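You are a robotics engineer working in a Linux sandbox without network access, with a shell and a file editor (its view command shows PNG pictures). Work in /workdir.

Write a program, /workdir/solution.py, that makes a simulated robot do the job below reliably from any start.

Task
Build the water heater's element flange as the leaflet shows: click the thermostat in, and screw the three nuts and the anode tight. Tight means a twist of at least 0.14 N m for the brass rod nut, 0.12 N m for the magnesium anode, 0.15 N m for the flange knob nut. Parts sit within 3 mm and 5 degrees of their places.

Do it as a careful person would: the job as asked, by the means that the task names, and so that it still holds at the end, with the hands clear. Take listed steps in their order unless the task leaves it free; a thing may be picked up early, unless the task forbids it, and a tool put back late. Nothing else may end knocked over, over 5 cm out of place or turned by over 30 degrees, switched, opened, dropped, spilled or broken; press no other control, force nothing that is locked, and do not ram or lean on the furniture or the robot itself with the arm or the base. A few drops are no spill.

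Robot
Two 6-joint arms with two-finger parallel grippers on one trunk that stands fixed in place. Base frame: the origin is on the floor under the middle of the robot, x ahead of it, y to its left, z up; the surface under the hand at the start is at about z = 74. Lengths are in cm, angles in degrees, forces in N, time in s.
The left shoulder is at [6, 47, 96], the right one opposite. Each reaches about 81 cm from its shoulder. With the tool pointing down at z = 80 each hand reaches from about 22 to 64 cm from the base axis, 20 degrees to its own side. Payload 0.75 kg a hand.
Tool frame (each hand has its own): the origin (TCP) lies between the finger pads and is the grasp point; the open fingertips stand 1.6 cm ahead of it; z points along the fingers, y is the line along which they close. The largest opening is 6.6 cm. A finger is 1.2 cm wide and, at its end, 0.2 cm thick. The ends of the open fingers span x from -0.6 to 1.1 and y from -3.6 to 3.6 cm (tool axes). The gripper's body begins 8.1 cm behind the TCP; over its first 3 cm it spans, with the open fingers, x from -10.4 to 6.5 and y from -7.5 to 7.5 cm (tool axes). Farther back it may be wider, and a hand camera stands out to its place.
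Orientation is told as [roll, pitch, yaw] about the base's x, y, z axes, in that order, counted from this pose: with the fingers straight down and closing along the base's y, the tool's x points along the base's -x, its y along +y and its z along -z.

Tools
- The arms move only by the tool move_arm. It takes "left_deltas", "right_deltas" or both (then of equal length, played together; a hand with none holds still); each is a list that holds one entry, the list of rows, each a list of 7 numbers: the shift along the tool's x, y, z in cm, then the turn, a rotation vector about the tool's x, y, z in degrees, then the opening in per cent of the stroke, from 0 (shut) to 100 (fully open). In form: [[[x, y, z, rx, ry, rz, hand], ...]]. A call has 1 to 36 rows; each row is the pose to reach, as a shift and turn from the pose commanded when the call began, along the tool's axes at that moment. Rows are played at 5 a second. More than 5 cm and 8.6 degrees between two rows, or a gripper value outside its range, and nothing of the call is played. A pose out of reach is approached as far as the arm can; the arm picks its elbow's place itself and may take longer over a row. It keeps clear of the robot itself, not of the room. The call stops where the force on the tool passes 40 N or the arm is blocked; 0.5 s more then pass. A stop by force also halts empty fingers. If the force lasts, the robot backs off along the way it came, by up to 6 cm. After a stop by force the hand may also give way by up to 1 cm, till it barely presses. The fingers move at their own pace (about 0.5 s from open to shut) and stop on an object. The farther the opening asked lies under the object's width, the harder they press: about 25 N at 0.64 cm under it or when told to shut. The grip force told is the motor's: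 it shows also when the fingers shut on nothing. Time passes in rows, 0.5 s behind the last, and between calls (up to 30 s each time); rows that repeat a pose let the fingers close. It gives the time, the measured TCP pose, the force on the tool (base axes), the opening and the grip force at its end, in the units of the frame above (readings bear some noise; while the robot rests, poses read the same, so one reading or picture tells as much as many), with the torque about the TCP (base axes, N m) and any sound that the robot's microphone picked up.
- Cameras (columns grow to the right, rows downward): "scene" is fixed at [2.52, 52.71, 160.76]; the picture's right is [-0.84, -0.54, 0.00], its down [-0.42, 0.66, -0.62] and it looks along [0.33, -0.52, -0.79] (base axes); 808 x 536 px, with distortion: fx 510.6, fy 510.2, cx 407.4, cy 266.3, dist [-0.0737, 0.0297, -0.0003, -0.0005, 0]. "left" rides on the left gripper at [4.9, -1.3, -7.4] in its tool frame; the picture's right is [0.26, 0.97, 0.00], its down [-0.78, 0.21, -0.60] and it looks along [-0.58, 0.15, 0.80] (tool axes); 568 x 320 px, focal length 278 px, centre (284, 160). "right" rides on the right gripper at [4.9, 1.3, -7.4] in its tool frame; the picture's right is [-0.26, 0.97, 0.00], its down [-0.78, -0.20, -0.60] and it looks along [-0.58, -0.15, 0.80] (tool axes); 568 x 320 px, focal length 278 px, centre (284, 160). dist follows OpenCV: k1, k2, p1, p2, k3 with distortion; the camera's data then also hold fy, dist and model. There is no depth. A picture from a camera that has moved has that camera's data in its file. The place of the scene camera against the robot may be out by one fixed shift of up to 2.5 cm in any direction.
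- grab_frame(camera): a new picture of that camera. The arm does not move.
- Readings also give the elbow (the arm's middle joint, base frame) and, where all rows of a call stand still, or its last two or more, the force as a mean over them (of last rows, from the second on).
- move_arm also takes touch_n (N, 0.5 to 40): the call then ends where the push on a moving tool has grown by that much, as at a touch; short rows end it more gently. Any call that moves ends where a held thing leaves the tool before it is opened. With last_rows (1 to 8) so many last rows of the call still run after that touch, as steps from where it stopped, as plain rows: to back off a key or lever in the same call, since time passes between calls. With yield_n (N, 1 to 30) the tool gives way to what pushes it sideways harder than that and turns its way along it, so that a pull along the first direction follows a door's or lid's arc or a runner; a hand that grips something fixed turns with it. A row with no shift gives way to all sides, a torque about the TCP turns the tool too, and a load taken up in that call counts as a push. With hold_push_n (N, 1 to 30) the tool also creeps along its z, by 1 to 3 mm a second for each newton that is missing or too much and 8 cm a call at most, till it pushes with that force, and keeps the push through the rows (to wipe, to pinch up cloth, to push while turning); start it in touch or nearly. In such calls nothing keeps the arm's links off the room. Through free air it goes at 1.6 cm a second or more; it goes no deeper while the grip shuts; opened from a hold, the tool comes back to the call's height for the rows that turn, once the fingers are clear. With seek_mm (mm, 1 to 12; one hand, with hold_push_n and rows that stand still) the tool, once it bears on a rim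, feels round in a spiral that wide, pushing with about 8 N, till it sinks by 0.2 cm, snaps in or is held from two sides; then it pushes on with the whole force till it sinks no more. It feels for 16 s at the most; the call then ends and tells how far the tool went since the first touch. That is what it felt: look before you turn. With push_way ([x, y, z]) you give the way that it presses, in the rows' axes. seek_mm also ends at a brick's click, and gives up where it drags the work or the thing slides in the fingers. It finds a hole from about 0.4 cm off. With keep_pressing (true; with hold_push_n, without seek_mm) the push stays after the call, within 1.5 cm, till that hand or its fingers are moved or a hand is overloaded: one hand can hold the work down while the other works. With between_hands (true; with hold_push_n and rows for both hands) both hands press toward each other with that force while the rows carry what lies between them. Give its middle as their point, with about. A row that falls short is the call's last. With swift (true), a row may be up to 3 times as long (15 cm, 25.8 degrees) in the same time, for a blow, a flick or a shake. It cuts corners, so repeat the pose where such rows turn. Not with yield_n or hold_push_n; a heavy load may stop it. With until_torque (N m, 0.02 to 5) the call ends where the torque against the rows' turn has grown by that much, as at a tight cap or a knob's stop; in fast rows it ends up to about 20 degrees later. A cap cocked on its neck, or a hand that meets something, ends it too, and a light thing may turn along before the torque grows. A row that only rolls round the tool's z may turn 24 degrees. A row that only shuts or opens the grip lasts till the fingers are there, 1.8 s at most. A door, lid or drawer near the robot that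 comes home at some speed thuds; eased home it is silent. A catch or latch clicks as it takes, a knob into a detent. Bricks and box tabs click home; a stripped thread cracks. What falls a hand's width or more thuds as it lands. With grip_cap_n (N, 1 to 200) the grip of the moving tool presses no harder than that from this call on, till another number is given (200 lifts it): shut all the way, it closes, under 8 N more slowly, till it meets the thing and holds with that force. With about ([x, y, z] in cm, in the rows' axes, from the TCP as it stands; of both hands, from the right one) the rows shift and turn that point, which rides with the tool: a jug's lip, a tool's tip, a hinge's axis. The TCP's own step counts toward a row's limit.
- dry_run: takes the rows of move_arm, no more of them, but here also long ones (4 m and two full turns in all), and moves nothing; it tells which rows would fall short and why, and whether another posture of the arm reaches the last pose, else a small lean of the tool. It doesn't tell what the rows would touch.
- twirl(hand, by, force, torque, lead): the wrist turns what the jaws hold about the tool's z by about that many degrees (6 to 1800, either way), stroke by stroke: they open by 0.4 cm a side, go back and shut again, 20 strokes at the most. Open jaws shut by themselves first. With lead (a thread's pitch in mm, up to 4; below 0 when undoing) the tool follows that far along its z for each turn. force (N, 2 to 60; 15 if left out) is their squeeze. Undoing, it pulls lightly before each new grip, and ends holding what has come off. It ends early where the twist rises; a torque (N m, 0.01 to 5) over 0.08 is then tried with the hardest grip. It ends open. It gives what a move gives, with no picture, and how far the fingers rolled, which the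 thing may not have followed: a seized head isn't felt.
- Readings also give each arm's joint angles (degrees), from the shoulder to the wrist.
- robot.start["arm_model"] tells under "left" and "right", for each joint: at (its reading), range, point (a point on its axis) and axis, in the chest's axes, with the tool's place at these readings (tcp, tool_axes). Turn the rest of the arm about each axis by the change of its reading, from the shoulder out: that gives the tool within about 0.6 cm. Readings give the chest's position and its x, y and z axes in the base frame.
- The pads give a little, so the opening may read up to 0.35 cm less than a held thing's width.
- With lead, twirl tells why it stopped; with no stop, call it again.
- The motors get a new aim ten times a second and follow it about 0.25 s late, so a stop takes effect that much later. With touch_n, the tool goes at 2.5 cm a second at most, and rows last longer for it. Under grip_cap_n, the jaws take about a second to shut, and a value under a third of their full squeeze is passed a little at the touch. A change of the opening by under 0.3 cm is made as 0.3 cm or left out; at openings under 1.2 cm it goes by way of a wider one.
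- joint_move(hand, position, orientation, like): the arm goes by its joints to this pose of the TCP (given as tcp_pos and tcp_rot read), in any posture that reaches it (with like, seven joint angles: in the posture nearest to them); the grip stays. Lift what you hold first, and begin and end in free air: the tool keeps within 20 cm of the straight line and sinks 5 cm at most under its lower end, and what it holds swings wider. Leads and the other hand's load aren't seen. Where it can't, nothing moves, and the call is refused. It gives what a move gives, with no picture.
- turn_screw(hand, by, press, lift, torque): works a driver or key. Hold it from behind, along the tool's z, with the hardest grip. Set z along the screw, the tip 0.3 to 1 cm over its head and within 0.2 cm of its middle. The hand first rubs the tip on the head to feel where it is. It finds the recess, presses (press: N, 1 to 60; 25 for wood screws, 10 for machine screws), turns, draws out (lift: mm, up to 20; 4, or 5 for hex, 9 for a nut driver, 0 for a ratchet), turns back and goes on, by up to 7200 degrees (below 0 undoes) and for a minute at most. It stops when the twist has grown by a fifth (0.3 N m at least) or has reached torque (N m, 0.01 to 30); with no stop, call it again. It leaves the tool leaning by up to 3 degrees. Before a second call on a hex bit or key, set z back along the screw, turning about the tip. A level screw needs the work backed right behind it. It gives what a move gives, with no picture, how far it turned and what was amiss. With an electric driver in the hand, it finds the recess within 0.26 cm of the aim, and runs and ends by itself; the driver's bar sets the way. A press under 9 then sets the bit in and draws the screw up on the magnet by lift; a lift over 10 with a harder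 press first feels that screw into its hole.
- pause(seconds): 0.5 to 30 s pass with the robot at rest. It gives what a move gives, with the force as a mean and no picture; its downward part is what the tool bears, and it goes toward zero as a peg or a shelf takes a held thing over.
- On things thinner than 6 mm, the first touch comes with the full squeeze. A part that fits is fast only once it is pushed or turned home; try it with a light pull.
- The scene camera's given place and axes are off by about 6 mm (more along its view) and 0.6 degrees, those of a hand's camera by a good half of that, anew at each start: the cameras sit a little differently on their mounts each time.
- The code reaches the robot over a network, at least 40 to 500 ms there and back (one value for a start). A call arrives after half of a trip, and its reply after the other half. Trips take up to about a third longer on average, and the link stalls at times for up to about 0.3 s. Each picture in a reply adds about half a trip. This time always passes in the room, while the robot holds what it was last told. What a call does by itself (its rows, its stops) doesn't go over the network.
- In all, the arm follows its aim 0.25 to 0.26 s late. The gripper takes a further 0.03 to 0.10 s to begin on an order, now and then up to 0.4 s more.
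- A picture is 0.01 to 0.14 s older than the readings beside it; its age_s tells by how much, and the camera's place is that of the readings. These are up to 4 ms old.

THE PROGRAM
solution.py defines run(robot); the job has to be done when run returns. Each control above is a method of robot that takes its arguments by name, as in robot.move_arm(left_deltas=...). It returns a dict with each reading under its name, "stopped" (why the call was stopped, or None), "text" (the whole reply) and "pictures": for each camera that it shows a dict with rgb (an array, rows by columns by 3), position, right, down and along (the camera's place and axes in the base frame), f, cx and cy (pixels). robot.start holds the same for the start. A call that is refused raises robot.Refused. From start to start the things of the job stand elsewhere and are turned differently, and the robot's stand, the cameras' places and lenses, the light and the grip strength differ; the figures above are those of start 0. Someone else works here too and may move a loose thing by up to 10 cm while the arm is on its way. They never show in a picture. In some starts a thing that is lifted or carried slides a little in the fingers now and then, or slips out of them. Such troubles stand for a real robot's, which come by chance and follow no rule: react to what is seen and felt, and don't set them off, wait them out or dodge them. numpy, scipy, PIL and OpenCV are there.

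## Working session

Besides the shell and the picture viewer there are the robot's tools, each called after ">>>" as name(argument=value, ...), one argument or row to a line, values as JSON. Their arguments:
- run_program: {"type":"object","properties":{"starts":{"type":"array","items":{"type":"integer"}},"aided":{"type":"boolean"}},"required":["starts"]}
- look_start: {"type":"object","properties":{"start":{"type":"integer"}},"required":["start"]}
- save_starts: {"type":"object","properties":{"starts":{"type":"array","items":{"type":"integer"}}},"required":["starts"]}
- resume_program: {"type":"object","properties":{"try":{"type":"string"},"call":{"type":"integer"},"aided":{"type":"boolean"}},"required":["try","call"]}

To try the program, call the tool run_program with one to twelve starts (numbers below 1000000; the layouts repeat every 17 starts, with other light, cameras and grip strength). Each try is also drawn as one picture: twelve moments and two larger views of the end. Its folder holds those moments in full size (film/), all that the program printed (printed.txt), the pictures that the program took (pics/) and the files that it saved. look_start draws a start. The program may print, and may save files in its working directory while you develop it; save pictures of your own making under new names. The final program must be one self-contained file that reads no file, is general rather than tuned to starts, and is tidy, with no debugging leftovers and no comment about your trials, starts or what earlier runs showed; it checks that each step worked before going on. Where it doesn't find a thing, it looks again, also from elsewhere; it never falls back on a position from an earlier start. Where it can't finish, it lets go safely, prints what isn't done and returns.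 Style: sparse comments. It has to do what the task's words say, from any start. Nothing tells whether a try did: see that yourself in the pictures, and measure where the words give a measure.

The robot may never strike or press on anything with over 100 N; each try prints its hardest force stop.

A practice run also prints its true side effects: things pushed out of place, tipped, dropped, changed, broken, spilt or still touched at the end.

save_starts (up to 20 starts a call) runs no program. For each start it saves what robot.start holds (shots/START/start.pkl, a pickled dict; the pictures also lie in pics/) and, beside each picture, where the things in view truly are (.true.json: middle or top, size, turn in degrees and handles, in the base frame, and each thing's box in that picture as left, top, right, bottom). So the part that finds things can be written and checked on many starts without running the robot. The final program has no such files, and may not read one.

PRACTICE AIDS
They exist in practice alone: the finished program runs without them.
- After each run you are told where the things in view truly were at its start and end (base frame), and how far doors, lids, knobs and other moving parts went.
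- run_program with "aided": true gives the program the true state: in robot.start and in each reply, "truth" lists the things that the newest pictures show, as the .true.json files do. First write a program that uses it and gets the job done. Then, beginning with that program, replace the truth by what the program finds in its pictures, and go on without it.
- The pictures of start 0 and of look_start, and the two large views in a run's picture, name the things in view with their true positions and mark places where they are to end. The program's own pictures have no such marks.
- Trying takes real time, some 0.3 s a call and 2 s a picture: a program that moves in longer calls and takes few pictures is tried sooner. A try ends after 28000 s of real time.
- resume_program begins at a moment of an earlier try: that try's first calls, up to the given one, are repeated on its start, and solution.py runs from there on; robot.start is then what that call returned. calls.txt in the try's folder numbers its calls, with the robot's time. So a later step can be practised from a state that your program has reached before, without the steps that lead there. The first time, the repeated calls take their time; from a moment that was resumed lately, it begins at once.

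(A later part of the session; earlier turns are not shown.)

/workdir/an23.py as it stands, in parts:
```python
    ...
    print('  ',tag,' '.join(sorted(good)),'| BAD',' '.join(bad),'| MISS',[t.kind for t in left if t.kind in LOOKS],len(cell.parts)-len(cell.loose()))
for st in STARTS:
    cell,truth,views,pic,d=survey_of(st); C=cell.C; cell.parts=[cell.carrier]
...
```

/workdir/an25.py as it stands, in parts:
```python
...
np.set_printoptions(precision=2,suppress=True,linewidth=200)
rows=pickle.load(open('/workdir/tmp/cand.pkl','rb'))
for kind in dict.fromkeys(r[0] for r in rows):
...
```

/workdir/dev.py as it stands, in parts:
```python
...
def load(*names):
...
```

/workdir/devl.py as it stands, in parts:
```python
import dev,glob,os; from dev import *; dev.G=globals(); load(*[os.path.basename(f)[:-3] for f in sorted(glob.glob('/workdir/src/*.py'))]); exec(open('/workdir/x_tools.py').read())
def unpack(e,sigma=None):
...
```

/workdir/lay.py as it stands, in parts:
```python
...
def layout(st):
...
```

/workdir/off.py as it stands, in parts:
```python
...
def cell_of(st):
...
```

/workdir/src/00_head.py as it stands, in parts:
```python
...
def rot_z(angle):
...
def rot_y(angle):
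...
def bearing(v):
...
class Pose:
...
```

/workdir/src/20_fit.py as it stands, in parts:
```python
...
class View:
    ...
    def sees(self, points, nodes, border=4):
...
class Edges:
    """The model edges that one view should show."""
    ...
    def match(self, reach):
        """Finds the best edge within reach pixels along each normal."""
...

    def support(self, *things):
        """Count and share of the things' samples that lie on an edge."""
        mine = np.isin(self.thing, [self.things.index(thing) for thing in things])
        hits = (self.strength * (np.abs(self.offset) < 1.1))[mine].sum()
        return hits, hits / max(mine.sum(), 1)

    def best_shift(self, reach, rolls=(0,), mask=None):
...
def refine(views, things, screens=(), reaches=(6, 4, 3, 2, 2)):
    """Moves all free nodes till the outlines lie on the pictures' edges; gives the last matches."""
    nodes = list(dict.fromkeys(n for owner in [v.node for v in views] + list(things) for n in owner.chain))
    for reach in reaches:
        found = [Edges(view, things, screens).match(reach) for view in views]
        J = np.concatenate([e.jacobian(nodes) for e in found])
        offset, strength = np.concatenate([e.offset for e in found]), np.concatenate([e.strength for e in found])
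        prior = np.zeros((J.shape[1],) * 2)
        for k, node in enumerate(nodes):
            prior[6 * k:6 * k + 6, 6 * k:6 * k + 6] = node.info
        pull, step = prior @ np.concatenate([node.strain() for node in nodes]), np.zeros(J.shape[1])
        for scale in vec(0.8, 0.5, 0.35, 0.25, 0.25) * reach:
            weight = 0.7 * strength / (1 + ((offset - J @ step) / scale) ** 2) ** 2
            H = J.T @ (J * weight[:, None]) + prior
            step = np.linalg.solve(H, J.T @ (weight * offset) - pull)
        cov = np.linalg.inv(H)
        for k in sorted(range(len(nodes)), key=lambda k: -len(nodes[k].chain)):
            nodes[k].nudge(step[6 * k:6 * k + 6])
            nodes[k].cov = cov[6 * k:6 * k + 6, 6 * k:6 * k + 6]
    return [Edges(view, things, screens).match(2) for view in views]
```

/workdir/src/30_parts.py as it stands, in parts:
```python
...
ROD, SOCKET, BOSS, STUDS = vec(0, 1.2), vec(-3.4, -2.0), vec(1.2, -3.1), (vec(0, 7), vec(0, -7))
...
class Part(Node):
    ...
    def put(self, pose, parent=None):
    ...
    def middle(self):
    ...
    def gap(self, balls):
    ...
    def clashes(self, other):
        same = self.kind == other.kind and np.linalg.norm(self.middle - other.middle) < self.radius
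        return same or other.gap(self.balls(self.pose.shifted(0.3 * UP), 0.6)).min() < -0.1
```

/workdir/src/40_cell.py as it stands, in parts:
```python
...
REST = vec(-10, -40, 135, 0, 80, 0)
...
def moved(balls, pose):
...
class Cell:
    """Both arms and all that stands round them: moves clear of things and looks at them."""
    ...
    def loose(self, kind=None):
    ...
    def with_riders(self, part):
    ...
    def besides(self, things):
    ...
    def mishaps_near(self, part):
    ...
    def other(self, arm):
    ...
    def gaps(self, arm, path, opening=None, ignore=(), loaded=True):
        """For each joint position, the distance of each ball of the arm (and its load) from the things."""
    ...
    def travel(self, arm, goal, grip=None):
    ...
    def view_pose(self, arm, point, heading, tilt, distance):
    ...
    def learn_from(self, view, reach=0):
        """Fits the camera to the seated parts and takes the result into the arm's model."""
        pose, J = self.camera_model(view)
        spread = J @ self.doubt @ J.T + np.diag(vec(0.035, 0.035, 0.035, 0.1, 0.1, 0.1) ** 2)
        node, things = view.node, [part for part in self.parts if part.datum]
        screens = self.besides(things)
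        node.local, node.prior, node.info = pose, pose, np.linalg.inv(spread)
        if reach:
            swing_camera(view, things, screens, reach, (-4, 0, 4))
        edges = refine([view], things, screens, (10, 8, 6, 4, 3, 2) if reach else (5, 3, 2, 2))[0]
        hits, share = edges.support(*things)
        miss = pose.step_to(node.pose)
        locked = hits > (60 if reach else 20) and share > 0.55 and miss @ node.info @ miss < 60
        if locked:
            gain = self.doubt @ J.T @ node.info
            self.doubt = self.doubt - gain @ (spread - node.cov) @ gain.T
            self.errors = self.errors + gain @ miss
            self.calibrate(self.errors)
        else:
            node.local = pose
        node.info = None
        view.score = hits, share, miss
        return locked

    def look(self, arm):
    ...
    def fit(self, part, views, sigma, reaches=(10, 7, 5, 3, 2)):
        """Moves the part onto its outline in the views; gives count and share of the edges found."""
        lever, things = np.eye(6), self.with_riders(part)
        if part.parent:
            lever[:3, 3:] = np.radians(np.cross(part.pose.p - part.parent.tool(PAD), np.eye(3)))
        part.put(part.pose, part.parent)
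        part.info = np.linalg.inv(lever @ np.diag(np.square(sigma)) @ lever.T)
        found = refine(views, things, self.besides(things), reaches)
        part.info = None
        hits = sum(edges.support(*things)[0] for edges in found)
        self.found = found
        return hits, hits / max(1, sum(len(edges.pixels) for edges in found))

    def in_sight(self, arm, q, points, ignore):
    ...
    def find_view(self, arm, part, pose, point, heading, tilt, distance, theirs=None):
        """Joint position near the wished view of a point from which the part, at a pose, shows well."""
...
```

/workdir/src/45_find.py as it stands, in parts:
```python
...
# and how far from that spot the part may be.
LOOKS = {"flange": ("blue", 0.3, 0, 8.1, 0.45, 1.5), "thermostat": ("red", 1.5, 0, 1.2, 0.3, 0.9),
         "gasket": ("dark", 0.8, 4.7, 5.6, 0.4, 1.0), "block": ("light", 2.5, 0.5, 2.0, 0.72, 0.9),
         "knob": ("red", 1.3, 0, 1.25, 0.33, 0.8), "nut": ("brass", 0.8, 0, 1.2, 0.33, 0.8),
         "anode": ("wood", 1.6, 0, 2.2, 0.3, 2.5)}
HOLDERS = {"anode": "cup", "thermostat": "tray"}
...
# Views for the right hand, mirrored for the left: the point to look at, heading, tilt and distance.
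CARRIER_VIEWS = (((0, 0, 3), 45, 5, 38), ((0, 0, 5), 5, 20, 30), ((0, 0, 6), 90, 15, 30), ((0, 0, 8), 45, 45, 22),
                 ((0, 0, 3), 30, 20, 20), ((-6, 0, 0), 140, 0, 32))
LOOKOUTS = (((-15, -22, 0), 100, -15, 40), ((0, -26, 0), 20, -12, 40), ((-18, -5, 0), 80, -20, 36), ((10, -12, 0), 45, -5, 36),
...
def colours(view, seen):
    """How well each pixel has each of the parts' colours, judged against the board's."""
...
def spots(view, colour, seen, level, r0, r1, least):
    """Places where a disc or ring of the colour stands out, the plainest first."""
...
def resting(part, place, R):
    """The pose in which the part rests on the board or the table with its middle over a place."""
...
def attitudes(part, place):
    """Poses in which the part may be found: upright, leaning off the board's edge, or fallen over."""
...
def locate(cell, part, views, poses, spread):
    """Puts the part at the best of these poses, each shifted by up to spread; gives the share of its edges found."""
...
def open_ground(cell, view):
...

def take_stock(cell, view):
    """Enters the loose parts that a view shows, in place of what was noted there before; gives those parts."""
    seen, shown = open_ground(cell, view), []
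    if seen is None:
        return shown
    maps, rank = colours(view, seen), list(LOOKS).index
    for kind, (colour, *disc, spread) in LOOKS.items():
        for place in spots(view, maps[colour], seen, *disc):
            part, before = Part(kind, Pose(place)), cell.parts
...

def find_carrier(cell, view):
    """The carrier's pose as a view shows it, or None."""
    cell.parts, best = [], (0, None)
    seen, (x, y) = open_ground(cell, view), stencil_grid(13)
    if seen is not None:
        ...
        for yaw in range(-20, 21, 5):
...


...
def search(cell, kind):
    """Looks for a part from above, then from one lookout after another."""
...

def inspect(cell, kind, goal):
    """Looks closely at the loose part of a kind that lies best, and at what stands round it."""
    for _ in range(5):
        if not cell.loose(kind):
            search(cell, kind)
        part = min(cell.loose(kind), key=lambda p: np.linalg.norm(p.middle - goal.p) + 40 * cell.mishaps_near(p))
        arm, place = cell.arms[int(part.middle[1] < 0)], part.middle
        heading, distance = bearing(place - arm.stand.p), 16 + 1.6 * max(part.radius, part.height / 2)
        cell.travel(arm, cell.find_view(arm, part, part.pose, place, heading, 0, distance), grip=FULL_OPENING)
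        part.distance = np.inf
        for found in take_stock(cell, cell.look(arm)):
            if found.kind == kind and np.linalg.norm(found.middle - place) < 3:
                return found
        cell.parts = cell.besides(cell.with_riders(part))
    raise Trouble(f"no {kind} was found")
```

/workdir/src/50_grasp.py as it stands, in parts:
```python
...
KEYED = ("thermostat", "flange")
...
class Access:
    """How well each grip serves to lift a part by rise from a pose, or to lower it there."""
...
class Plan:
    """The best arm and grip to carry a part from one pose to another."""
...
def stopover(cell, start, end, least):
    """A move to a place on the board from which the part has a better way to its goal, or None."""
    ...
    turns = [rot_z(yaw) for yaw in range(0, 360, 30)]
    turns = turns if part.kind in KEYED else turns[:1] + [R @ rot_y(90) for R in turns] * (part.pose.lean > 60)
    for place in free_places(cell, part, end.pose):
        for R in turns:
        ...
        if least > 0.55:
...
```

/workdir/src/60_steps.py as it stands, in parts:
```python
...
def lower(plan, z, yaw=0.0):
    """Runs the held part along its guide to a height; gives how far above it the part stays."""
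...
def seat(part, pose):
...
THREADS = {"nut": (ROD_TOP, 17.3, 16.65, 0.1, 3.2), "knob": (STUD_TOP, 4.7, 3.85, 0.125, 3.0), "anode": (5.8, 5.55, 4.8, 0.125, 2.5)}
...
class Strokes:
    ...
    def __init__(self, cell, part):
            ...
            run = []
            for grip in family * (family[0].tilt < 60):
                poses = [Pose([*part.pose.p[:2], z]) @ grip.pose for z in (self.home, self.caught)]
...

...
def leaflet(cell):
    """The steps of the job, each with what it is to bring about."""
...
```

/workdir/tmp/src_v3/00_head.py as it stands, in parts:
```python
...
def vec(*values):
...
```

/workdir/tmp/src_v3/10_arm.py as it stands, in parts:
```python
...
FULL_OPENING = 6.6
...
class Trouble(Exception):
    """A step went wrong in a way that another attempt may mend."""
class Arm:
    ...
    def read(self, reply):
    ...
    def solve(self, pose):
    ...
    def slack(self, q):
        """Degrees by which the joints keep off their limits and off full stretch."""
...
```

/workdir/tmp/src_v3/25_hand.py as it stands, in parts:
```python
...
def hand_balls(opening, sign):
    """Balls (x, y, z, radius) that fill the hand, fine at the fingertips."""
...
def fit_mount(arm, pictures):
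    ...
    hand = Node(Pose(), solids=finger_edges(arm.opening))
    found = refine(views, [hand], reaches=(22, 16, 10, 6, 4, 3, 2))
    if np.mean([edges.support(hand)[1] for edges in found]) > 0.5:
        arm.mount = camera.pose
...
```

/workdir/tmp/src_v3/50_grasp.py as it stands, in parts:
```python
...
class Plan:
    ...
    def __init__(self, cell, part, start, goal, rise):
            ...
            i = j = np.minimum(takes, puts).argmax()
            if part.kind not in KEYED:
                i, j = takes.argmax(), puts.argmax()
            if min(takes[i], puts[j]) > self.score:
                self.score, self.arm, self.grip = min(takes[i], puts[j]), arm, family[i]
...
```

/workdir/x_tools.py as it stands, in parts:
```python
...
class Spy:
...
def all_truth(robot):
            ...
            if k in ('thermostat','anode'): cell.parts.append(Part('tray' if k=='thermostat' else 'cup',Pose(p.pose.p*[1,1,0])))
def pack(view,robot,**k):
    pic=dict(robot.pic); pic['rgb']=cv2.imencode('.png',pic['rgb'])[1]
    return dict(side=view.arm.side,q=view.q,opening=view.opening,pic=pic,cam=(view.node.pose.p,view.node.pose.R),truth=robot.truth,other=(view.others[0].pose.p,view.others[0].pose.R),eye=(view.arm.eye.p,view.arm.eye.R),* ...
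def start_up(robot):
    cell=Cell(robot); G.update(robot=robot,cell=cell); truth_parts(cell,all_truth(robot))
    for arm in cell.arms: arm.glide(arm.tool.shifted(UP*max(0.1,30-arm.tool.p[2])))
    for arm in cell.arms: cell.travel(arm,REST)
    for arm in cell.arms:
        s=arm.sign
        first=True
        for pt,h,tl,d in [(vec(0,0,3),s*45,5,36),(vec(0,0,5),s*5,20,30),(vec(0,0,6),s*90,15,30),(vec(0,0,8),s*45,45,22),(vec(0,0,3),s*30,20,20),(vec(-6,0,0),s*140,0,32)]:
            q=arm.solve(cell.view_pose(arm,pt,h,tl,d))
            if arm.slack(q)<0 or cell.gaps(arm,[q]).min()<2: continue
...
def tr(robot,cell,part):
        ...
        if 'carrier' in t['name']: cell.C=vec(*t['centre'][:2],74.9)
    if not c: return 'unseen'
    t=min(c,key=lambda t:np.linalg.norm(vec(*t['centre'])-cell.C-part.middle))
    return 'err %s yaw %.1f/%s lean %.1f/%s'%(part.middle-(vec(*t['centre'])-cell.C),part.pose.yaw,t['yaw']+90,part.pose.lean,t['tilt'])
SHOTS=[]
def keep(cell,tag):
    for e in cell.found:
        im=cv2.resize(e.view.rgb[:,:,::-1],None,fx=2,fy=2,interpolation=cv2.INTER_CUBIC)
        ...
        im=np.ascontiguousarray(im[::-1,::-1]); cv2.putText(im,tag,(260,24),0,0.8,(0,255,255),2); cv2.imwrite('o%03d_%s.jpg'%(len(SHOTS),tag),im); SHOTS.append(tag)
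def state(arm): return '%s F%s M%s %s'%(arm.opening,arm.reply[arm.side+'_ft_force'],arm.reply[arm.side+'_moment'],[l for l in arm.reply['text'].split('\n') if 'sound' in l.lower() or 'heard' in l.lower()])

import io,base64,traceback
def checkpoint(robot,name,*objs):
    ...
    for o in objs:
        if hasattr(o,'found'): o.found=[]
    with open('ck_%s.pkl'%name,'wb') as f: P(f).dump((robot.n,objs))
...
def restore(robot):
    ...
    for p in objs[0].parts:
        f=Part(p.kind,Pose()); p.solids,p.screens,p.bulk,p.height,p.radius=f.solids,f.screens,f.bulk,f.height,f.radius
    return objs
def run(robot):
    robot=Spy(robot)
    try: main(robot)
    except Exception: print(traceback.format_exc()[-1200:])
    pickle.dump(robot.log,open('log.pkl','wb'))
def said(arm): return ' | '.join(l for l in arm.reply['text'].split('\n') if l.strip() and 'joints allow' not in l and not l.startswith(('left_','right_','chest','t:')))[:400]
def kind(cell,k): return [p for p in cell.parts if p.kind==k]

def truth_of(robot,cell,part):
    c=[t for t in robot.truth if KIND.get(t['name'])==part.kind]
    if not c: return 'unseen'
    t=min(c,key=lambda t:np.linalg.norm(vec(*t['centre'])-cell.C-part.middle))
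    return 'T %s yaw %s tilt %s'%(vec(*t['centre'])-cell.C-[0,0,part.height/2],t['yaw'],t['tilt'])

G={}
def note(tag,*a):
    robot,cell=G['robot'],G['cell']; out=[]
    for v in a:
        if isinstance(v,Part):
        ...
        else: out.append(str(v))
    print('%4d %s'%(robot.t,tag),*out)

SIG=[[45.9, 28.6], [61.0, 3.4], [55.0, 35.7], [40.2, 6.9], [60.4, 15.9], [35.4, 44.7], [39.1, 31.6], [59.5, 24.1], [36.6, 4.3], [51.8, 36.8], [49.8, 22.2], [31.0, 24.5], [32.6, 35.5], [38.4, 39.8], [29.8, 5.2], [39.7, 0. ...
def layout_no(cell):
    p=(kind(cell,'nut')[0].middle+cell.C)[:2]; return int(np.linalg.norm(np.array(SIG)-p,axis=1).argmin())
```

View /workdir/tmp/a.png

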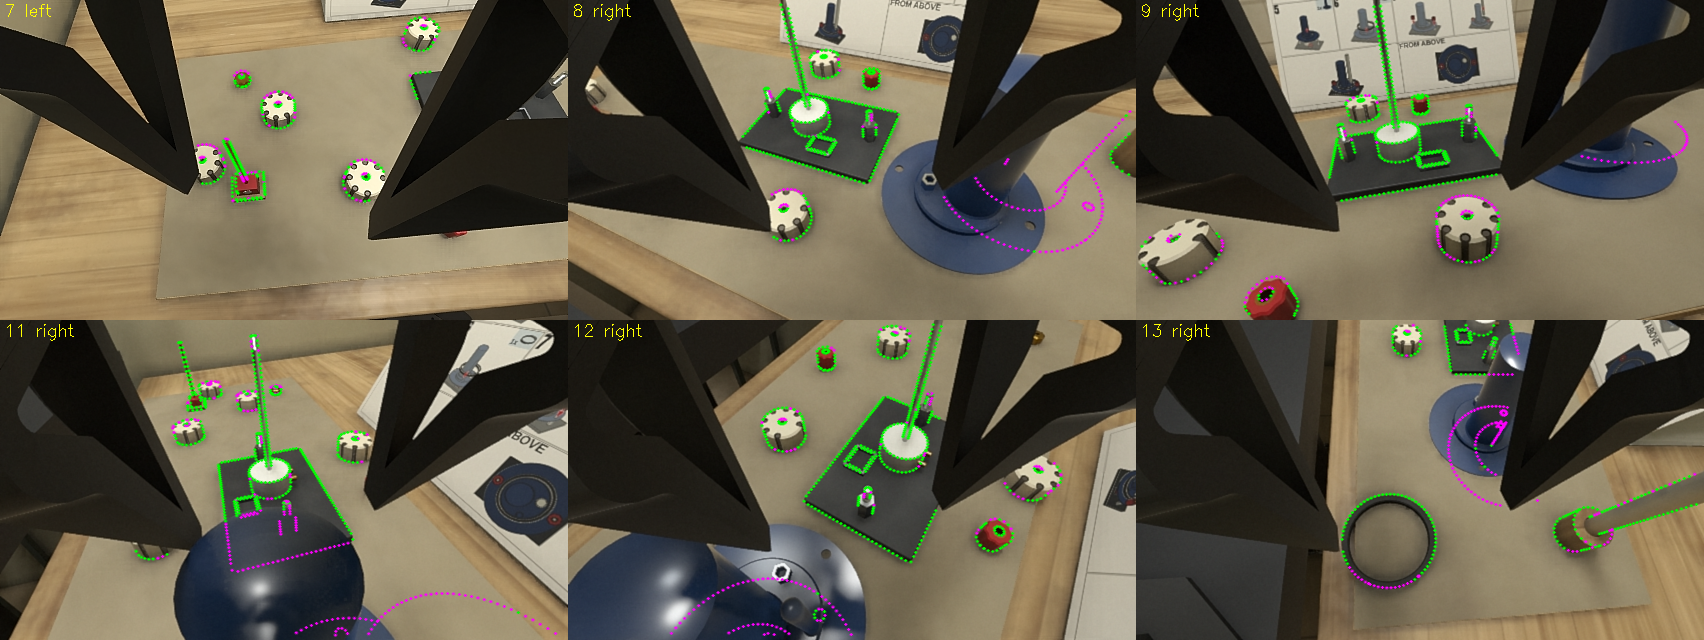

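```bash
cd /workdir && python - <<'E'
p='/workdir/src/45_find.py'; s=open(p).read()
s=s.replace('"block": ("light", 2.5, 0.5, 2.0, 0.72, 0.9)','"block": ("light", 2.5, 0.5, 2.0, 0.85, 0.9)')
i=s.index('def take_stock'); j=s.index('def find_carrier')
s=s[:i]+'''def in_view(cell, view, part, border=4):
    screens = view.screens + [cell.platform] + cell.besides(cell.with_riders(part))
    return view.sees(part.pose(part.skin), screens, border).mean()


def take_stock(cell, view):
    """Enters the loose parts that a view shows, in place of what was noted there before; gives those parts."""
    seen, shown = open_ground(cell, view), []
    if seen is None:
        return shown
    maps, rank, eye = colours(view, seen), list(LOOKS).index, view.node.pose.p
    for kind, (colour, *disc, spread) in LOOKS.items():
        for place in spots(view, maps[colour], seen, *disc):
            part, before = Part(kind, Pose(place)), cell.parts
            twins = [other for other in cell.loose(kind) if np.linalg.norm((other.middle - place)[:2]) < part.radius + spread]
            rivals = twins + [other for other in before if other.kind not in HOLDERS.values() and part.clashes(other)]
            if any(other in shown or other not in cell.loose() or rank(other.kind) < rank(kind) for other in rivals):
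                continue
            cell.parts = cell.besides([thing for other in rivals for thing in cell.with_riders(other)]) + [part]
            if kind in HOLDERS and not any(other.kind == HOLDERS[kind] for other in cell.parts):
                cell.parts.append(Part(HOLDERS[kind], Pose(), part))
            part.put(twins[0].pose if twins else part.pose)
            part.trust = locate(cell, part, [view], attitudes(part, place), spread)
            part.distance, whole = np.linalg.norm(part.middle - eye), in_view(cell, view, part)
            if part.trust < (0.6 if kind == "anode" else 0.47) or whole < (0.35 if twins else 0.6):
                cell.parts = before
            elif twins and np.linalg.norm(twins[0].middle - part.middle) < 1.5 and (whole < 0.6 or twins[0].distance < part.distance - 8):
                cell.parts = before
                shown.append(twins[0])
            else:
                shown.append(part)
    for part in cell.loose():
        pose, near = part.pose, np.linalg.norm(part.middle - eye) < 45
        if part not in shown and near and in_view(cell, view, part, 25) > 0.9:
            if locate(cell, part, [view], [pose], 1.5) < 0.35:
                cell.parts = cell.besides(cell.with_riders(part))
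            part.put(pose)
    return shown


'''+s[j:]
i=s.index('def inspect')
s=s[:i]+'''def inspect(cell, kind, goal):
    """Looks closely at the loose part of a kind that lies best, and again from aside if it does not plainly stand."""
    poses, missed = [], []
    for aside in (0, 45, -45, 0, 25, -25, 0):
        if not cell.loose(kind):
            search(cell, kind)
        part = min(cell.loose(kind), key=lambda p: np.linalg.norm(p.middle - goal.p) + 40 * cell.mishaps_near(p))
        arm, place = cell.arms[int(part.middle[1] < 0)], part.middle
        heading, distance = bearing(place - arm.stand.p) + aside, 16 + 1.6 * max(part.radius, part.height / 2)
        cell.travel(arm, cell.find_view(arm, part, part.pose, place, heading, -8, distance), grip=FULL_OPENING)
        part.distance = np.inf
        view = cell.look(arm)
        found = [p for p in take_stock(cell, view) if p.kind == kind and np.linalg.norm(p.middle - place) < 3]
        raw(cell, view, kind, found)
        if not found:
            if part in missed:
                cell.parts = cell.besides(cell.with_riders(part))
            missed.append(part)
            continue
        pose, axis = found[0].pose, 0 if kind == "flange" else 2
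        if kind != "flange" and pose.lean < 3 or any(pose.R[:, axis] @ other.R[:, axis] > 0.98 for other in poses):
            return found[0]
        poses.append(pose)
    raise Trouble(f"no {kind} was made out")
'''
open(p,'w').write(s)
p='/workdir/src/30_parts.py'; s=open(p).read()
s=s.replace('''        same = self.kind == other.kind and np.linalg.norm(self.middle - other.middle) < self.radius
        return same or other.gap(''','''        return other.gap(''')
open(p,'w').write(s)
E
python an23.py; cat > an27.py <<'E'
from off import *
cs=[cell_of(s) for s in (0,1,4)]
for view in (((0,0,3),45,5,38),((0,0,3),45,0,40),((0,0,5),5,20,30),((0,0,5),0,10,36),((0,0,6),90,15,30),((0,0,8),90,5,36),((0,0,8),45,45,22),((0,0,10),45,25,30),((0,0,10),25,40,24),((0,0,3),30,20,20),((0,0,3),15,20,20),((-6,0,0),140,0,32),((-6,0,0),130,-10,38),((0,0,5),70,-5,34),((0,0,8),20,-10,28),((0,0,8),60,15,30)):
    out=[]
    for cell in cs:
        for arm in cell.arms:
            point,h,t,d=view; pose=cell.view_pose(arm,vec(*point),arm.sign*h,t,d); q=arm.solve(pose)
            out.append('%4.0f/%3.0f'%(arm.slack(q),cell.gaps(arm,[q]).min()))
    b=moved(hand_balls(6.6,1),pose); print(view,'low %.1f'%(b[:,2]-b[:,3]).min(),pose.p.round(),*out)
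E
python an27.py
```

```text
   18 a72/0.7 b55/0.3 b64/0.1L24:24 b67/0.2 b69/0.2 b69/0.2 f74/0.3y-2 g88/0.3 k66/0.2 k76/0.7 n79/0.1 t54/0.5y2 | BAD  | MISS [] 3
   17s a84/0.2 b58/0.6 b61/0.1 b69/0.2 b70/0.1L20:24 b76/0.1 f79/0.1y0 g91/0.1 k62/0.1 n78/0.1 t71/0.1y0 | BAD  | MISS ['knob'] 3
   19 a78/0.1 b68/0.0 b68/0.1 b72/0.2 b73/0.0 b74/0.0 f80/0.1y0 g89/0.1L9:9 k76/0.1L179:0 k79/0.1L179:0 n74/0.1 t73/0.1y-1 | BAD  | MISS [] 3
   19s a78/0.2 b56/0.2 b62/0.0 b64/0.2 b71/0.1 b74/0.1 f69/0.1y0 g89/0.2L6:9 k75/0.1 k83/0.1 n83/0.2 t75/0.1y0 | BAD  | MISS [] 3
   20 a74/0.5 b64/0.4 b69/0.6 b70/0.4 b72/0.4 b75/0.5L10:16 f73/0.3y0 g87/0.4L8:8 k72/0.6 k81/0.1 n82/0.2 t67/0.4y0 | BAD  | MISS [] 3
   16s a70/0.2 b60/0.2 b62/0.0 b65/0.1 b65/0.2 b70/0.1L17:16 f75/0.1y0 g87/0.4L8:8 k72/0.6 k75/0.1 n59/0.2 t73/0.0y0 | BAD  | MISS [] 3
   23 a76/0.8 b59/0.4 b61/0.5 b66/0.4 b75/0.4 b83/0.2 f76/0.4y0 g79/0.7 k82/0.4 n81/0.4 t73/0.4y0 | BAD  | MISS ['knob'] 3
   18s a79/0.1 b51/0.1 b56/0.0 b57/0.1 b64/0.1 b69/0.2 g90/0.1 k57/0.3L90:90 k67/0.1 n70/0.1 t67/0.1y0 | BAD f47(1,-18) | MISS ['flange'] 3
   25 b67/1.0 b68/0.4 b71/0.9 b79/0.5 b79/1.1 f76/0.6y0 g88/1.0 k70/0.9L89:90 k82/0.5 n78/0.4 t66/0.8y0 | BAD  | MISS ['anode'] 2
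   14s a75/0.2 b47/0.2 b51/0.2 b57/0.1 b59/0.3L18:0 b77/0.1 f76/0.6y0 g89/0.3 k70/0.1 k70/0.9L89:90 n72/0.1 t72/0.0y0 | BAD  | MISS [] 3
   26 a72/0.2 b60/0.1 b61/0.1 b62/0.1 b66/0.2 b71/0.2 f75/0.1y0 g87/0.4 k77/0.1 k77/0.2 n81/0.1 t61/0.1y0 | BAD  | MISS [] 3
   23s a77/0.1 b52/0.2 b53/0.1 b53/0.1 b70/0.1 b72/0.1 g89/0.2 k65/0.1 k70/0.0 n83/0.1 t75/0.0y0 | BAD f70(-2,-19) | MISS ['flange'] 3
   28 a70/0.1 b54/0.1 b55/0.2 b60/0.2 b65/0.1 b76/0.1 f77/0.1y0 g88/0.3 k79/0.3 k81/0.1 t64/0.0y0 | BAD  | MISS ['nut'] 3
   17s a78/0.3 b47/0.1 b56/0.2 b66/0.1 b66/0.1 b79/0.2 f75/0.1y0 g91/0.3 k63/0.1 k80/0.3 n59/0.2L89:90 t71/0.2y0 | BAD  | MISS [] 3
   31 a73/1.1 b63/0.6 b67/0.9 b68/0.7L25:19 b68/0.8 b76/0.3 f70/0.6y2 g89/1.1 k81/0.3 n73/0.4 t65/0.8y0 | BAD  | MISS ['knob'] 3
   18s a77/0.2 b49/0.3L17:19 b53/0.1 b54/0.1 b64/0.3 b67/0.9 f75/0.1y0 g90/0.2 k68/0.1 n69/0.1 t60/0.1y0 | BAD  | MISS ['knob'] 3
   33 a72/0.4 b63/0.6 b63/0.6 b65/0.5L11:15 b67/0.4 b72/0.2 f73/0.4y1 g87/0.3L5:9 k82/0.3 k82/0.5 n81/0.4 t79/0.6y0 | BAD  | MISS [] 3
   24s a72/0.1 b51/0.1 b58/0.2 b59/0.1L10:15 b65/0.2 b73/0.4L10:0 f62/0.4y-2 g87/0.3L5:9 k63/0.1 k82/0.5 n70/0.2 t69/0.2y0 | BAD a60(-22,36) | MISS [] 3
((0, 0, 3), 45, 5, 38) low 19.5 [-19. -14.  21.]   50/  9   50/  9   53/  9   49/  9   47/  9   49/  9
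((0, 0, 3), 45, 0, 40) low 22.9 [-19. -14.  25.]   41/  9   38/  9   40/  9   37/  9   34/  9   36/  9
((0, 0, 5), 5, 20, 30) low 11.3 [-20.   1.  13.]   39/  6   30/  6   35/  9   27/  9   23/  9   33/  9
((0, 0, 5), 0, 10, 36) low 18.2 [-23.   3.  20.]   38/  9   18/  9   34/  9   13/  9    2/  9   28/  9
((0, 0, 6), 90, 15, 30) low 14.0 [ -2. -19.  16.]   44/  9   46/ -1   42/  9   38/ -1   29/  9   35/ -2
((0, 0, 8), 90, 5, 36) low 23.2 [ -3. -22.  25.]   41/  9   38/  9   38/  9   35/  7   22/  9   30/  9
((0, 0, 8), 45, 45, 22) low 5.0 [-11.  -9.   7.]    5/  4    3/  5   -3/  4   -3/  4   -8/  4  -15/  2
((0, 0, 10), 45, 25, 30) low 14.5 [-16. -13.  16.]   19/  9   23/  9   20/  9   23/  9   24/  9   22/  6
((0, 0, 10), 25, 40, 24) low 8.4 [-15.  -5.  10.]   18/  3   23/  3   14/  7   19/  7   16/  8   12/  8
((0, 0, 3), 30, 20, 20) low 5.0 [-10.  -4.   7.]   21/  4   28/  5   24/  3   26/  4   21/  2   27/  3
((0, 0, 3), 15, 20, 20) low 5.0 [-11.  -2.   7.]   30/  4   26/  5   27/  4   20/  4   15/  2   25/  3
((-6, 0, 0), 140, 0, 32) low 14.2 [  6. -13.  16.]   26/  8   12/  1    7/  8  -21/ -0  -21/  9  -21/  3
((-6, 0, 0), 130, -10, 38) low 22.0 [  3. -16.  24.]   32/  9   19/  6   17/  9  -12/  5  -21/  9  -21/  7
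((0, 0, 5), 70, -5, 34) low 22.2 [ -9. -15.  24.]   34/  9   29/  9   31/  9   25/  9   14/  9   24/  7
((0, 0, 8), 20, -10, 28) low 21.7 [-12.  -2.  23.]   20/  9  -21/  9    4/  9  -21/  9  -21/  9  -21/  9
((0, 0, 8), 60, 15, 30) low 16.0 [-12. -15.  18.]   35/  9   38/  8   38/  9   40/  7   44/  9   42/  2
```

```bash
cd /workdir && python - <<'E'
import pickle,numpy as np
np.set_printoptions(precision=2,suppress=True,linewidth=200)
rows=pickle.load(open('/workdir/tmp/cand.pkl','rb'))
a=np.array([r[1:] for r in rows if r[0]=='block']); F=a[(a[:,2]>=1.3)&(a[:,4]>0.8)]; print(F[np.argsort(-F[:,3])][:8])
p='/workdir/src/45_find.py'; s=open(p).read()
s=s.replace('''CARRIER_VIEWS = (((0, 0, 3), 45, 5, 38), ((0, 0, 5), 5, 20, 30), ((0, 0, 6), 90, 15, 30), ((0, 0, 8), 45, 45, 22),
                 ((0, 0, 3), 30, 20, 20), ((-6, 0, 0), 140, 0, 32))''','''CARRIER_VIEWS = (((0, 0, 3), 45, 0, 40), ((0, 0, 8), 90, 5, 36), ((-6, 0, 0), 130, -10, 38), ((0, 0, 8), 60, 15, 30),
                 ((0, 0, 5), 5, 20, 30), ((0, 0, 8), 25, 40, 24), ((0, 0, 3), 20, 20, 21))''')
s=s.replace("part.trust = locate(cell, part, [view], attitudes(part, place), spread)","part.trust = locate(cell, part, [view], attitudes(part, place) + [twin.pose for twin in twins], spread)")
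s=s.replace('''part.trust < (0.6 if kind == "anode" else 0.47)''','''part.trust < {"anode": 0.62, "flange": 0.55, "block": 0.42}.get(kind, 0.47)''')
s=s.replace('''        pose, near = part.pose, np.linalg.norm(part.middle - eye) < 45
''','''        pose, near = part.pose, np.linalg.norm(part.middle - eye) < min(45, eye[2] / 0.45)
''')
open(p,'w').write(s)
p='/workdir/src/60_steps.py'; s=open(p).read()
s+='''

def run(robot):
    cell = Cell(robot)
    steps = leaflet(cell)
    try:
        while steps:
            steps[0][1]()
            steps.pop(0)
    except Trouble as trouble:
        print(f"Giving up: {trouble}")
    for arm in cell.arms:
        try:
            cell.travel(arm, REST)
        except Trouble as trouble:
            print(f"While withdrawing: {trouble}")
    print("Not done: " + ", ".join(name for name, _ in steps) if steps else "The element flange is built.")
'''
open(p,'w').write(s)

p='/workdir/x_tools.py'; s=open(p).read()
i=s.index('def pack('); j=s.index('def tr(')
s=s[:i]+'''def pack(view,robot,**k):
    pic=dict(robot.pic); pic['rgb']=cv2.imencode('.png',pic['rgb'])[1]
    return dict(side=view.arm.side,q=view.q,opening=view.opening,pic=pic,cam=(view.node.pose.p,view.node.pose.R),truth=robot.truth,other=(view.screens[1].pose.p,view.screens[1].pose.R),eye=(view.arm.eye.p,view.arm.eye.R),**k)
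RAW=[]
def raw(cell,view,kind,found):
    RAW.append(pack(view,G['robot'],kind=kind,t=G['robot'].t,parts=[(p.kind,p.pose.p,p.pose.R,p.seated) for p in cell.parts],found=[(p.pose.p,p.pose.R,p.trust) for p in found]))
    pickle.dump(RAW,open('raw.pkl','wb'))
    if found: cell.fit(found[0],[view],[0.01]*6,(2,))
    note('inspect',kind,view.arm.side,*[x for p in found for x in (p.trust,p,p.pose.p)])
def snapshot(cell):
    r=G['robot']; im=r.grab_frame(camera='scene')['pictures']['scene']['rgb']; cv2.imwrite('o%03d_trouble.jpg'%len(SHOTS),im[:,:,::-1]); SHOTS.append('trouble')
'''+s[j:]
s=s.replace('''    if not c: return 'unseen'
    t=min(c,key=lambda t:np.linalg.norm(vec(*t['centre'])-cell.C-part.middle))
    return 'err''','''    if not c: return 'unseen'
    for t in robot.truth:
        if 'carrier' in t['name']: cell.Cyaw=t['yaw']+90
    O=Pose(cell.C,rot_z(getattr(cell,'Cyaw',0))).inv
    t=min(c,key=lambda t:np.linalg.norm(O(t['centre'])-part.middle))
    return 'err''').replace("part.middle-(vec(*t['centre'])-cell.C),part.pose.yaw,t['yaw']+90","part.middle-O(t['centre']),part.pose.yaw,t['yaw']+90")
s=s.replace('''def run(robot):
    robot=Spy(robot)
    try: main(robot)
    except Exception: print(traceback.format_exc()[-1200:])
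''','''real_run=run
_print=print
def print(*a): _print(*a,file=NOTES,flush=True)
NOTES=open('notes.txt','w') if __name__!='devl' else None
def run(robot):
    robot=Spy(robot)
    try: main(robot)
    except Exception: print(traceback.format_exc()[-1500:]); _print('CRASH')
    _print('sim',robot.t,'calls',robot.n)
''')
s=s.replace("    print('%4d %s'%(robot.t,tag),*out)","    print('%4d #%d/%d %s'%(robot.t,robot.n,len(SHOTS),tag),*out)")
s=s.replace("if hasattr(o,'found'): o.found=[]","if hasattr(o,'found'): o.found=[]; o.plan=None")
s=s.replace("p.solids,p.screens,p.bulk,p.height,p.radius=f.solids,f.screens,f.bulk,f.height,f.radius","p.solids,p.screens,p.bulk,p.height,p.radius,p.skin=f.solids,f.screens,f.bulk,f.height,f.radius,f.skin")
s=s.replace("def state(arm): return '%s F%s M%s %s'%(arm.opening,arm.reply[arm.side+'_ft_force'],arm.reply[arm.side+'_moment'],[l for l in arm.reply['text'].split('\\n') if 'sound' in l.lower() or 'heard' in l.lower()])","def state(arm): return '%s F%s M%s'%(arm.opening,arm.reply[arm.side+'_ft_force'],arm.reply[arm.side+'_moment'])")
s+='''
SIG=[[45.9, 28.6], [61.0, 3.4], [55.0, 35.7], [40.2, 6.9], [60.4, 15.9], [35.4, 44.7], [39.1, 31.6], [59.5, 24.1], [36.6, 4.3], [51.8, 36.8], [49.8, 22.2], [31.0, 24.5], [32.6, 35.5], [38.4, 39.8], [29.8, 5.2], [39.7, 0.1], [40.8, 14.4]]
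def begin(robot):
    cell=Cell(robot); G.update(robot=robot,cell=cell); T=all_truth(robot); cell.C=vec(48,0,74.9); n=-1
    for t in T:
        if 'board' in t['name']: cell.C=vec(t['centre'][0]+3,t['centre'][1],74.9)
        if 'brass' in t['name']: n=int(np.linalg.norm(np.array(SIG)-t['centre'][:2],axis=1).argmin())
    print('layout',n); return cell,n
def perform(cell,names):
    steps=dict(leaflet(cell))
    for name in names or list(steps):
        print('=====',name,G['robot'].t); steps[name]()
        if name.startswith('finding'): print(' '.join('%s%d(%.0f,%.0f)'%(p.kind[0],100*p.trust,*p.middle[:2]) for p in cell.loose()))
        checkpoint(G['robot'],name.replace(' ','_'),cell)
    for arm in cell.arms: cell.travel(arm,REST)
'''
open(p,'w').write(s)
E
cat > x_part.py <<'E'


def main(robot):
    cell,n=begin(robot); F='finding the carrier'
    todo={6:['knob nut 2','knob nut 1'],8:['knob nut 2'],14:['knob nut 1','knob nut 2'],11:['rod nut'],4:['thermostat','block 1'],9:['flange','gasket'],3:['flange','gasket','knob nut 1'],12:['flange','knob nut 2','anode'],16:['block 1','block 2','block 3','block 4']}[n]
    if n in (6,8,14): THREADS['knob']=(5.4,4.7,3.6,0.125,3.0)
    if n==16:
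        perform(cell,[F]); b=max(cell.loose('block'),key=lambda p:-p.middle[0])
        cell.mishaps=[p.middle for p in cell.loose('block') if p is not b]; perform(cell,todo[:2]); return
    perform(cell,[F]+todo)
E
./build.sh x_tools.py x_part.py; python an23.py | grep s\ ; cat > t7.py <<'E'
from off import *
import sys
for st in map(int,sys.argv[1:]):
    cell=cell_of(st); T=lay.layout(st)
    for p in cell.parts:
        p.seated=p.kind in('carrier','cup','tray')
    for t in T:
        if t['tilt']>60:
            p=min(cell.loose(),key=lambda p:np.linalg.norm(p.middle-(vec(*t['centre'])-cell.C)))
            out=0 if p.middle[0]>0 else 180
            p.put(resting(p,p.middle,rot_z(out)@rot_y(90))); lying=p
    jobs={4:[('thermostat',Pose([*SOCKET,1.0]),1.5)],9:[('flange',Pose([0,0,3.5]),19)]}.get(st) or [(lying.kind,Pose([*(ROD if lying.kind=='nut' else STUDS[1]),THREADS[lying.kind][1]]),THREADS[lying.kind][0])]
    for kind,goal,entry in jobs:
        part=cell.loose(kind)[0] if st in (4,9) else lying
        if kind=='knob':
            for p in cell.loose():
                if p.kind=='flange': seat(p,Pose([0,0,3.5]))
                elif p.kind in('block','nut','gasket','thermostat'): cell.parts.remove(p)
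        for k in range(3):
            t0=time.time(); start,end=Access(cell,part,part.pose),Access(cell,part,goal,entry+3.2-goal.p[2]); plan=Plan(start,end,0.1)
            print(st,kind,part.pose.p,'direct',round(plan.score,2),plan.arm and (plan.arm.side,plan.grip.heading,plan.grip.tilt),'%.0fs'%(time.time()-t0))
            if plan.score>=0.4: break
            move=stopover(cell,start,end,plan.score+0.15*bool(plan.arm))
            print('   move',move and (round(move.score,2),move.arm.side,move.grip.heading,move.grip.tilt,move.goal.p,move.goal.R[:,2],round(move.goal.yaw)),'%.0fs'%(time.time()-t0))
            if not move: break
            part.put(move.goal)
E
python t7.py 4 9 6 8 11 14
```

```text
[[ 26.    10.     1.35   0.51   1.33   1.     0.    40.    12.01   5.07]
 [ 26.    11.    11.72   0.51   1.11   0.5   -1.    12.    21.03  14.42]
 [ 26.     1.    15.27   0.5    1.26   0.5    0.5   22.    27.69  10.52]
 [ 26.    10.     5.59   0.5    0.95   1.     0.    37.    18.04   8.49]
 [ 26.     9.     7.74   0.49   0.84   1.    -1.    19.     8.06  -0.09]
 [ 19.     2.    26.24   0.48   0.86   1.    -1.    28.    13.13  -7.45]
 [ 20.     3.    16.9    0.48   1.03   0.33  -1.    16.    21.93  16.23]
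 [ 26.    12.    16.19   0.46   1.12   0.75   0.49  48.    -4.18 -16.41]]
1974 solution.py
   19s a84/0.2 b61/0.1 b62/0.2 b69/0.2 b70/0.1L20:24 b76/0.1 f79/0.1y0 g91/0.1 k62/0.1 n82/0.1 t71/0.1y1 | BAD b44(24,26) | MISS ['knob'] 3
   19s a78/0.2 b58/0.2 b62/0.0 b66/0.2 b71/0.1 b74/0.1 f73/0.5y-1 g89/0.2L6:9 k75/0.1 k83/0.1 n83/0.2 t75/0.1y0 | BAD b42(19,-9) | MISS [] 3
   17s a70/0.2 b60/0.2 b62/0.0 b65/0.1 b65/0.2 b70/0.1L17:16 f81/0.5y-1 g87/0.4L8:8 k72/0.6 k75/0.1 n59/0.2 t73/0.0y0 | BAD  | MISS [] 3
   17s a79/0.1 b51/0.1 b56/0.0 b57/0.1 b65/0.1 b69/0.2 f68/0.4y0 g90/0.1 k57/0.3L90:90 k70/0.1 n70/0.1 t67/0.1y0 | BAD  | MISS [] 3
   16s a75/0.2 b48/0.1 b51/0.2 b57/0.1 b59/0.3L18:0 b77/0.1 f76/0.6y0 g89/0.3 k70/0.9L89:90 k73/0.1 n72/0.1 t72/0.0y0 | BAD  | MISS [] 3
   24s a77/0.1 b46/0.1 b52/0.2 b53/0.0 b59/0.1 b74/0.1 g89/0.2 k71/0.1 k72/0.1 n83/0.1 t76/0.0y0 | BAD b43(18,10) f70(-2,-19) | MISS ['flange'] 3
   17s a78/0.3 b49/0.1 b56/0.2 b66/0.1 b68/0.1 b79/0.2 f75/0.2y0 g91/0.3 k63/0.1 k80/0.3 n58/0.2L90:90 t71/0.2y0 | BAD b42(25,21) | MISS [] 3
   18s a77/0.2 b42/0.2 b46/0.2 b48/0.1 b49/0.3L17:19 b53/0.1 f76/0.1y0 g90/0.2 k68/0.1 n69/0.1 t60/0.1y0 | BAD  | MISS ['knob'] 3
   22s a72/0.1 b43/0.1 b51/0.1 b59/0.1L10:15 b65/0.2 b70/0.2 f63/0.4y2 g87/0.3L5:9 k63/0.1 k82/0.5 n70/0.2 t69/0.2y0 | BAD  | MISS [] 3
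4 thermostat [-9.   34.   -0.05] direct 0.1 None 0s
   move (np.float64(0.89), 'left', -90, 36, array([-14.36,  10.  ,   0.  ]), array([0., 0., 1.]), 90) 1s
4 thermostat [-14.36  10.     0.  ] direct 0.83 ('right', 0, 36) 0s
9 flange [  0.1 -23.8  -0. ] direct 0.1 None 1s
   move (np.float64(0.76), 'right', 140, 75, array([ -1.85, -22.  ,   0.  ]), array([0., 0., 1.]), -60) 9s
9 flange [ -1.85 -22.     0.  ] direct 0.84 ('right', 10, 75) 1s
6 knob [-23.   -5.3   0.4] direct 0.1 None 1sTraceback (most recent call last):
  File "/workdir/t7.py", line 23, in <module>
    move=stopover(cell,start,end,plan.score+0.15*bool(plan.arm))
  File "50_grasp", line 115, in stopover
TypeError: can't multiply sequence by non-int of type 'numpy.bool'
```

```bash
cd /workdir && python - <<'E'
p='/workdir/src/20_fit.py'; s=open(p).read()
s=s.replace('''        """Count and share of the things' samples that lie on an edge."""
        mine = np.isin(self.thing, [self.things.index(thing) for thing in things])
        hits = (self.strength * (np.abs(self.offset) < 1.1))[mine].sum()
        return hits, hits / max(mine.sum(), 1)
''','''        """Count of the samples that lie on an edge, and of all; holes tell most and count double."""
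        weight = 1 + vec(*[self.things[i].solids[j].hole for i, j in zip(self.thing, self.solid)])
        return vec(weight @ (self.strength * (np.abs(self.offset) < 1.1)), weight.sum())
''').replace("def support(self, *things):","def support(self):")
s=s.replace('''    return [Edges(view, things, screens).match(2) for view in views]
''','''    refine.found = [Edges(view, things, screens).match(2) for view in views]
    hits, count = sum(edges.support() for edges in refine.found)
    return hits, hits / max(count, 1)
''').replace("gives the last matches.","gives count and share of those found.")
open(p,'w').write(s)
p='/workdir/src/25_hand.py'; s=open(p).read()
s=s.replace('''    found = refine(views, [hand], reaches=(22, 16, 10, 6, 4, 3, 2))
    if np.mean([edges.support(hand)[1] for edges in found]) > 0.5:''','''    if refine(views, [hand], reaches=(22, 16, 10, 6, 4, 3, 2))[1] > 0.5:''')
open(p,'w').write(s)
p='/workdir/src/40_cell.py'; s=open(p).read()
s=s.replace('''        edges = refine([view], things, screens, (10, 8, 6, 4, 3, 2) if reach else (5, 3, 2, 2))[0]
        hits, share = edges.support(*things)
''','''        hits, share = refine([view], things, screens, (10, 8, 6, 4, 3, 2) if reach else (5, 3, 2, 2))
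''')
s=s.replace('''        part.info = None
        hits = sum(edges.support(*things)[0] for edges in found)
        self.found = found
        return hits, hits / max(1, sum(len(edges.pixels) for edges in found))
''','''        part.info = None
        return found
''')
open(p,'w').write(s)
p='/workdir/src/50_grasp.py'; s=open(p).read()
s=s.replace("    turns = turns if part.kind in KEYED else turns[:1] + [R @ rot_y(90) for R in turns] * (part.pose.lean > 60)\n","    if part.kind not in KEYED:\n        turns = turns[:1] + [R @ rot_y(90) for R in turns if part.pose.lean > 60]\n")
open(p,'w').write(s)
p='/workdir/src/60_steps.py'; s=open(p).read()
s=s.replace("for grip in family * (family[0].tilt < 60):","for grip in family if family[0].tilt < 60 else []:")
open(p,'w').write(s)
p='/workdir/src/45_find.py'; s=open(p).read()
s=s.replace('''{"anode": 0.62, "flange": 0.55, "block": 0.42}.get(kind, 0.47)''','''{"anode": 0.62, "flange": 0.55}.get(kind, 0.47)''')
open(p,'w').write(s)
p='/workdir/x_tools.py'; s=open(p).read()
s=s.replace("for e in cell.found:","for e in refine.found:").replace("if hasattr(o,'found'): o.found=[]; o.plan=None","if hasattr(o,'plan'): o.plan=None")
open(p,'w').write(s)
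E
sed -i 's/for st in STARTS:/for st in (STARTS if len(sys.argv)<2 else [int(sys.argv[1])]):/' an23.py; python an23.py 18; python t7.py 6 8 11 14
```

```text
   18 a72/0.7 b64/0.3 b71/0.1L24:24 b74/0.2 b75/0.2 b75/0.2 f74/0.3y0 g88/0.3 k72/0.2 k78/0.7 n83/0.1 t54/0.5y2 | BAD  | MISS [] 3
   0 a72/0.7 b64/0.3 b65/0.2L25:24 b69/0.2 b74/0.2 b75/0.2 f71/0.4y0 g88/0.3 k72/0.2 k78/0.7 n83/0.1 t54/0.5y2 | BAD  | MISS [] 3
   1 a72/0.7 b64/0.3 b65/0.2L25:24 b69/0.2 b74/0.2 b75/0.2 f71/0.4y0 g88/0.3 k70/0.1 k78/0.7 n82/0.1 t54/0.5y2 | BAD  | MISS [] 3
   2 a72/0.7 b62/0.1 b64/0.3 b65/0.2L25:24 b69/0.2 b75/0.2 f71/0.4y0 g88/0.3 k70/0.1 k78/0.7 n82/0.1 t54/0.5y2 | BAD  | MISS [] 3
   3 a72/0.7 b62/0.1 b64/0.3 b65/0.2L25:24 b69/0.2 b75/0.2 f71/0.4y0 g88/0.3 k70/0.1 k78/0.7 n85/0.1 t54/0.5y2 | BAD  | MISS [] 3
   4 a72/0.7 b62/0.1 b65/0.2L25:24 b69/0.2 b75/0.2 b80/0.1 f71/0.4y0 g88/0.3 k70/0.1 k78/0.7 n85/0.1 t71/0.1y1 | BAD  | MISS [] 3
   6 a72/0.7 b62/0.1 b69/0.2 b69/0.2L24:24 b70/0.2 b80/0.1 f71/0.4y0 g88/0.3 k70/0.1 k78/0.7 n85/0.1 t71/0.1y1 | BAD  | MISS [] 3
   7 a72/0.7 b62/0.1 b69/0.2 b69/0.2L24:24 b70/0.2 b80/0.1 f71/0.4y0 g88/0.3 k70/0.1 k78/0.7 n85/0.1 t71/0.1y1 | BAD  | MISS [] 3
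   8 a80/0.2 b62/0.1 b69/0.2 b69/0.2L24:24 b70/0.2 b80/0.1 f71/0.4y0 g92/0.2 k70/0.1 n85/0.1 t71/0.1y1 | BAD t47(-15,-42) | MISS ['knob'] 3
   9 a84/0.2 b62/0.1 b69/0.2 b69/0.2L24:24 b70/0.2 b80/0.1 f80/0.1y0 g91/0.1 k70/0.1 n85/0.1 t71/0.1y1 | BAD  | MISS ['knob'] 3
   15s a84/0.2 b62/0.1 b69/0.2 b69/0.2L24:24 b70/0.2 b80/0.1 f80/0.1y0 g91/0.1 k70/0.1 n85/0.1 t71/0.1y1 | BAD  | MISS ['knob'] 3
6 knob [-23.   -5.3   0.4] direct 0.1 None 1s
   move (np.float64(0.23), 'left', 0, 110, array([-17.3 ,  -1.04,   1.3 ]), array([0.5 , 0.87, 0.  ]), 60) 4s
6 knob [-17.3   -1.04   1.3 ] direct 0.38 ('left', 0, 50) 2s
   move (np.float64(0.81), 'left', 0, 50, array([-16.7,   0. ,   0. ]), array([0., 0., 1.]), -130) 5s
6 knob [-16.7   0.    0. ] direct 0.89 ('right', -110, 42) 2s
8 knob [ 17.3 -24.5   0.4] direct 0.1 None 0s
   move None 1s
11 nut [-21.8   22.     0.35] direct 0.59 ('left', 0, 90) 1s
14 knob [-22.4 -28.5   0.4] direct 0.1 None 1s
   move (np.float64(0.66), 'right', 0, 90, array([-17.9, -18. ,   1.3]), array([1., 0., 0.]), 0) 2s
14 knob [-17.9 -18.    1.3] direct 0.83 ('right', 0, 50) 1s
```

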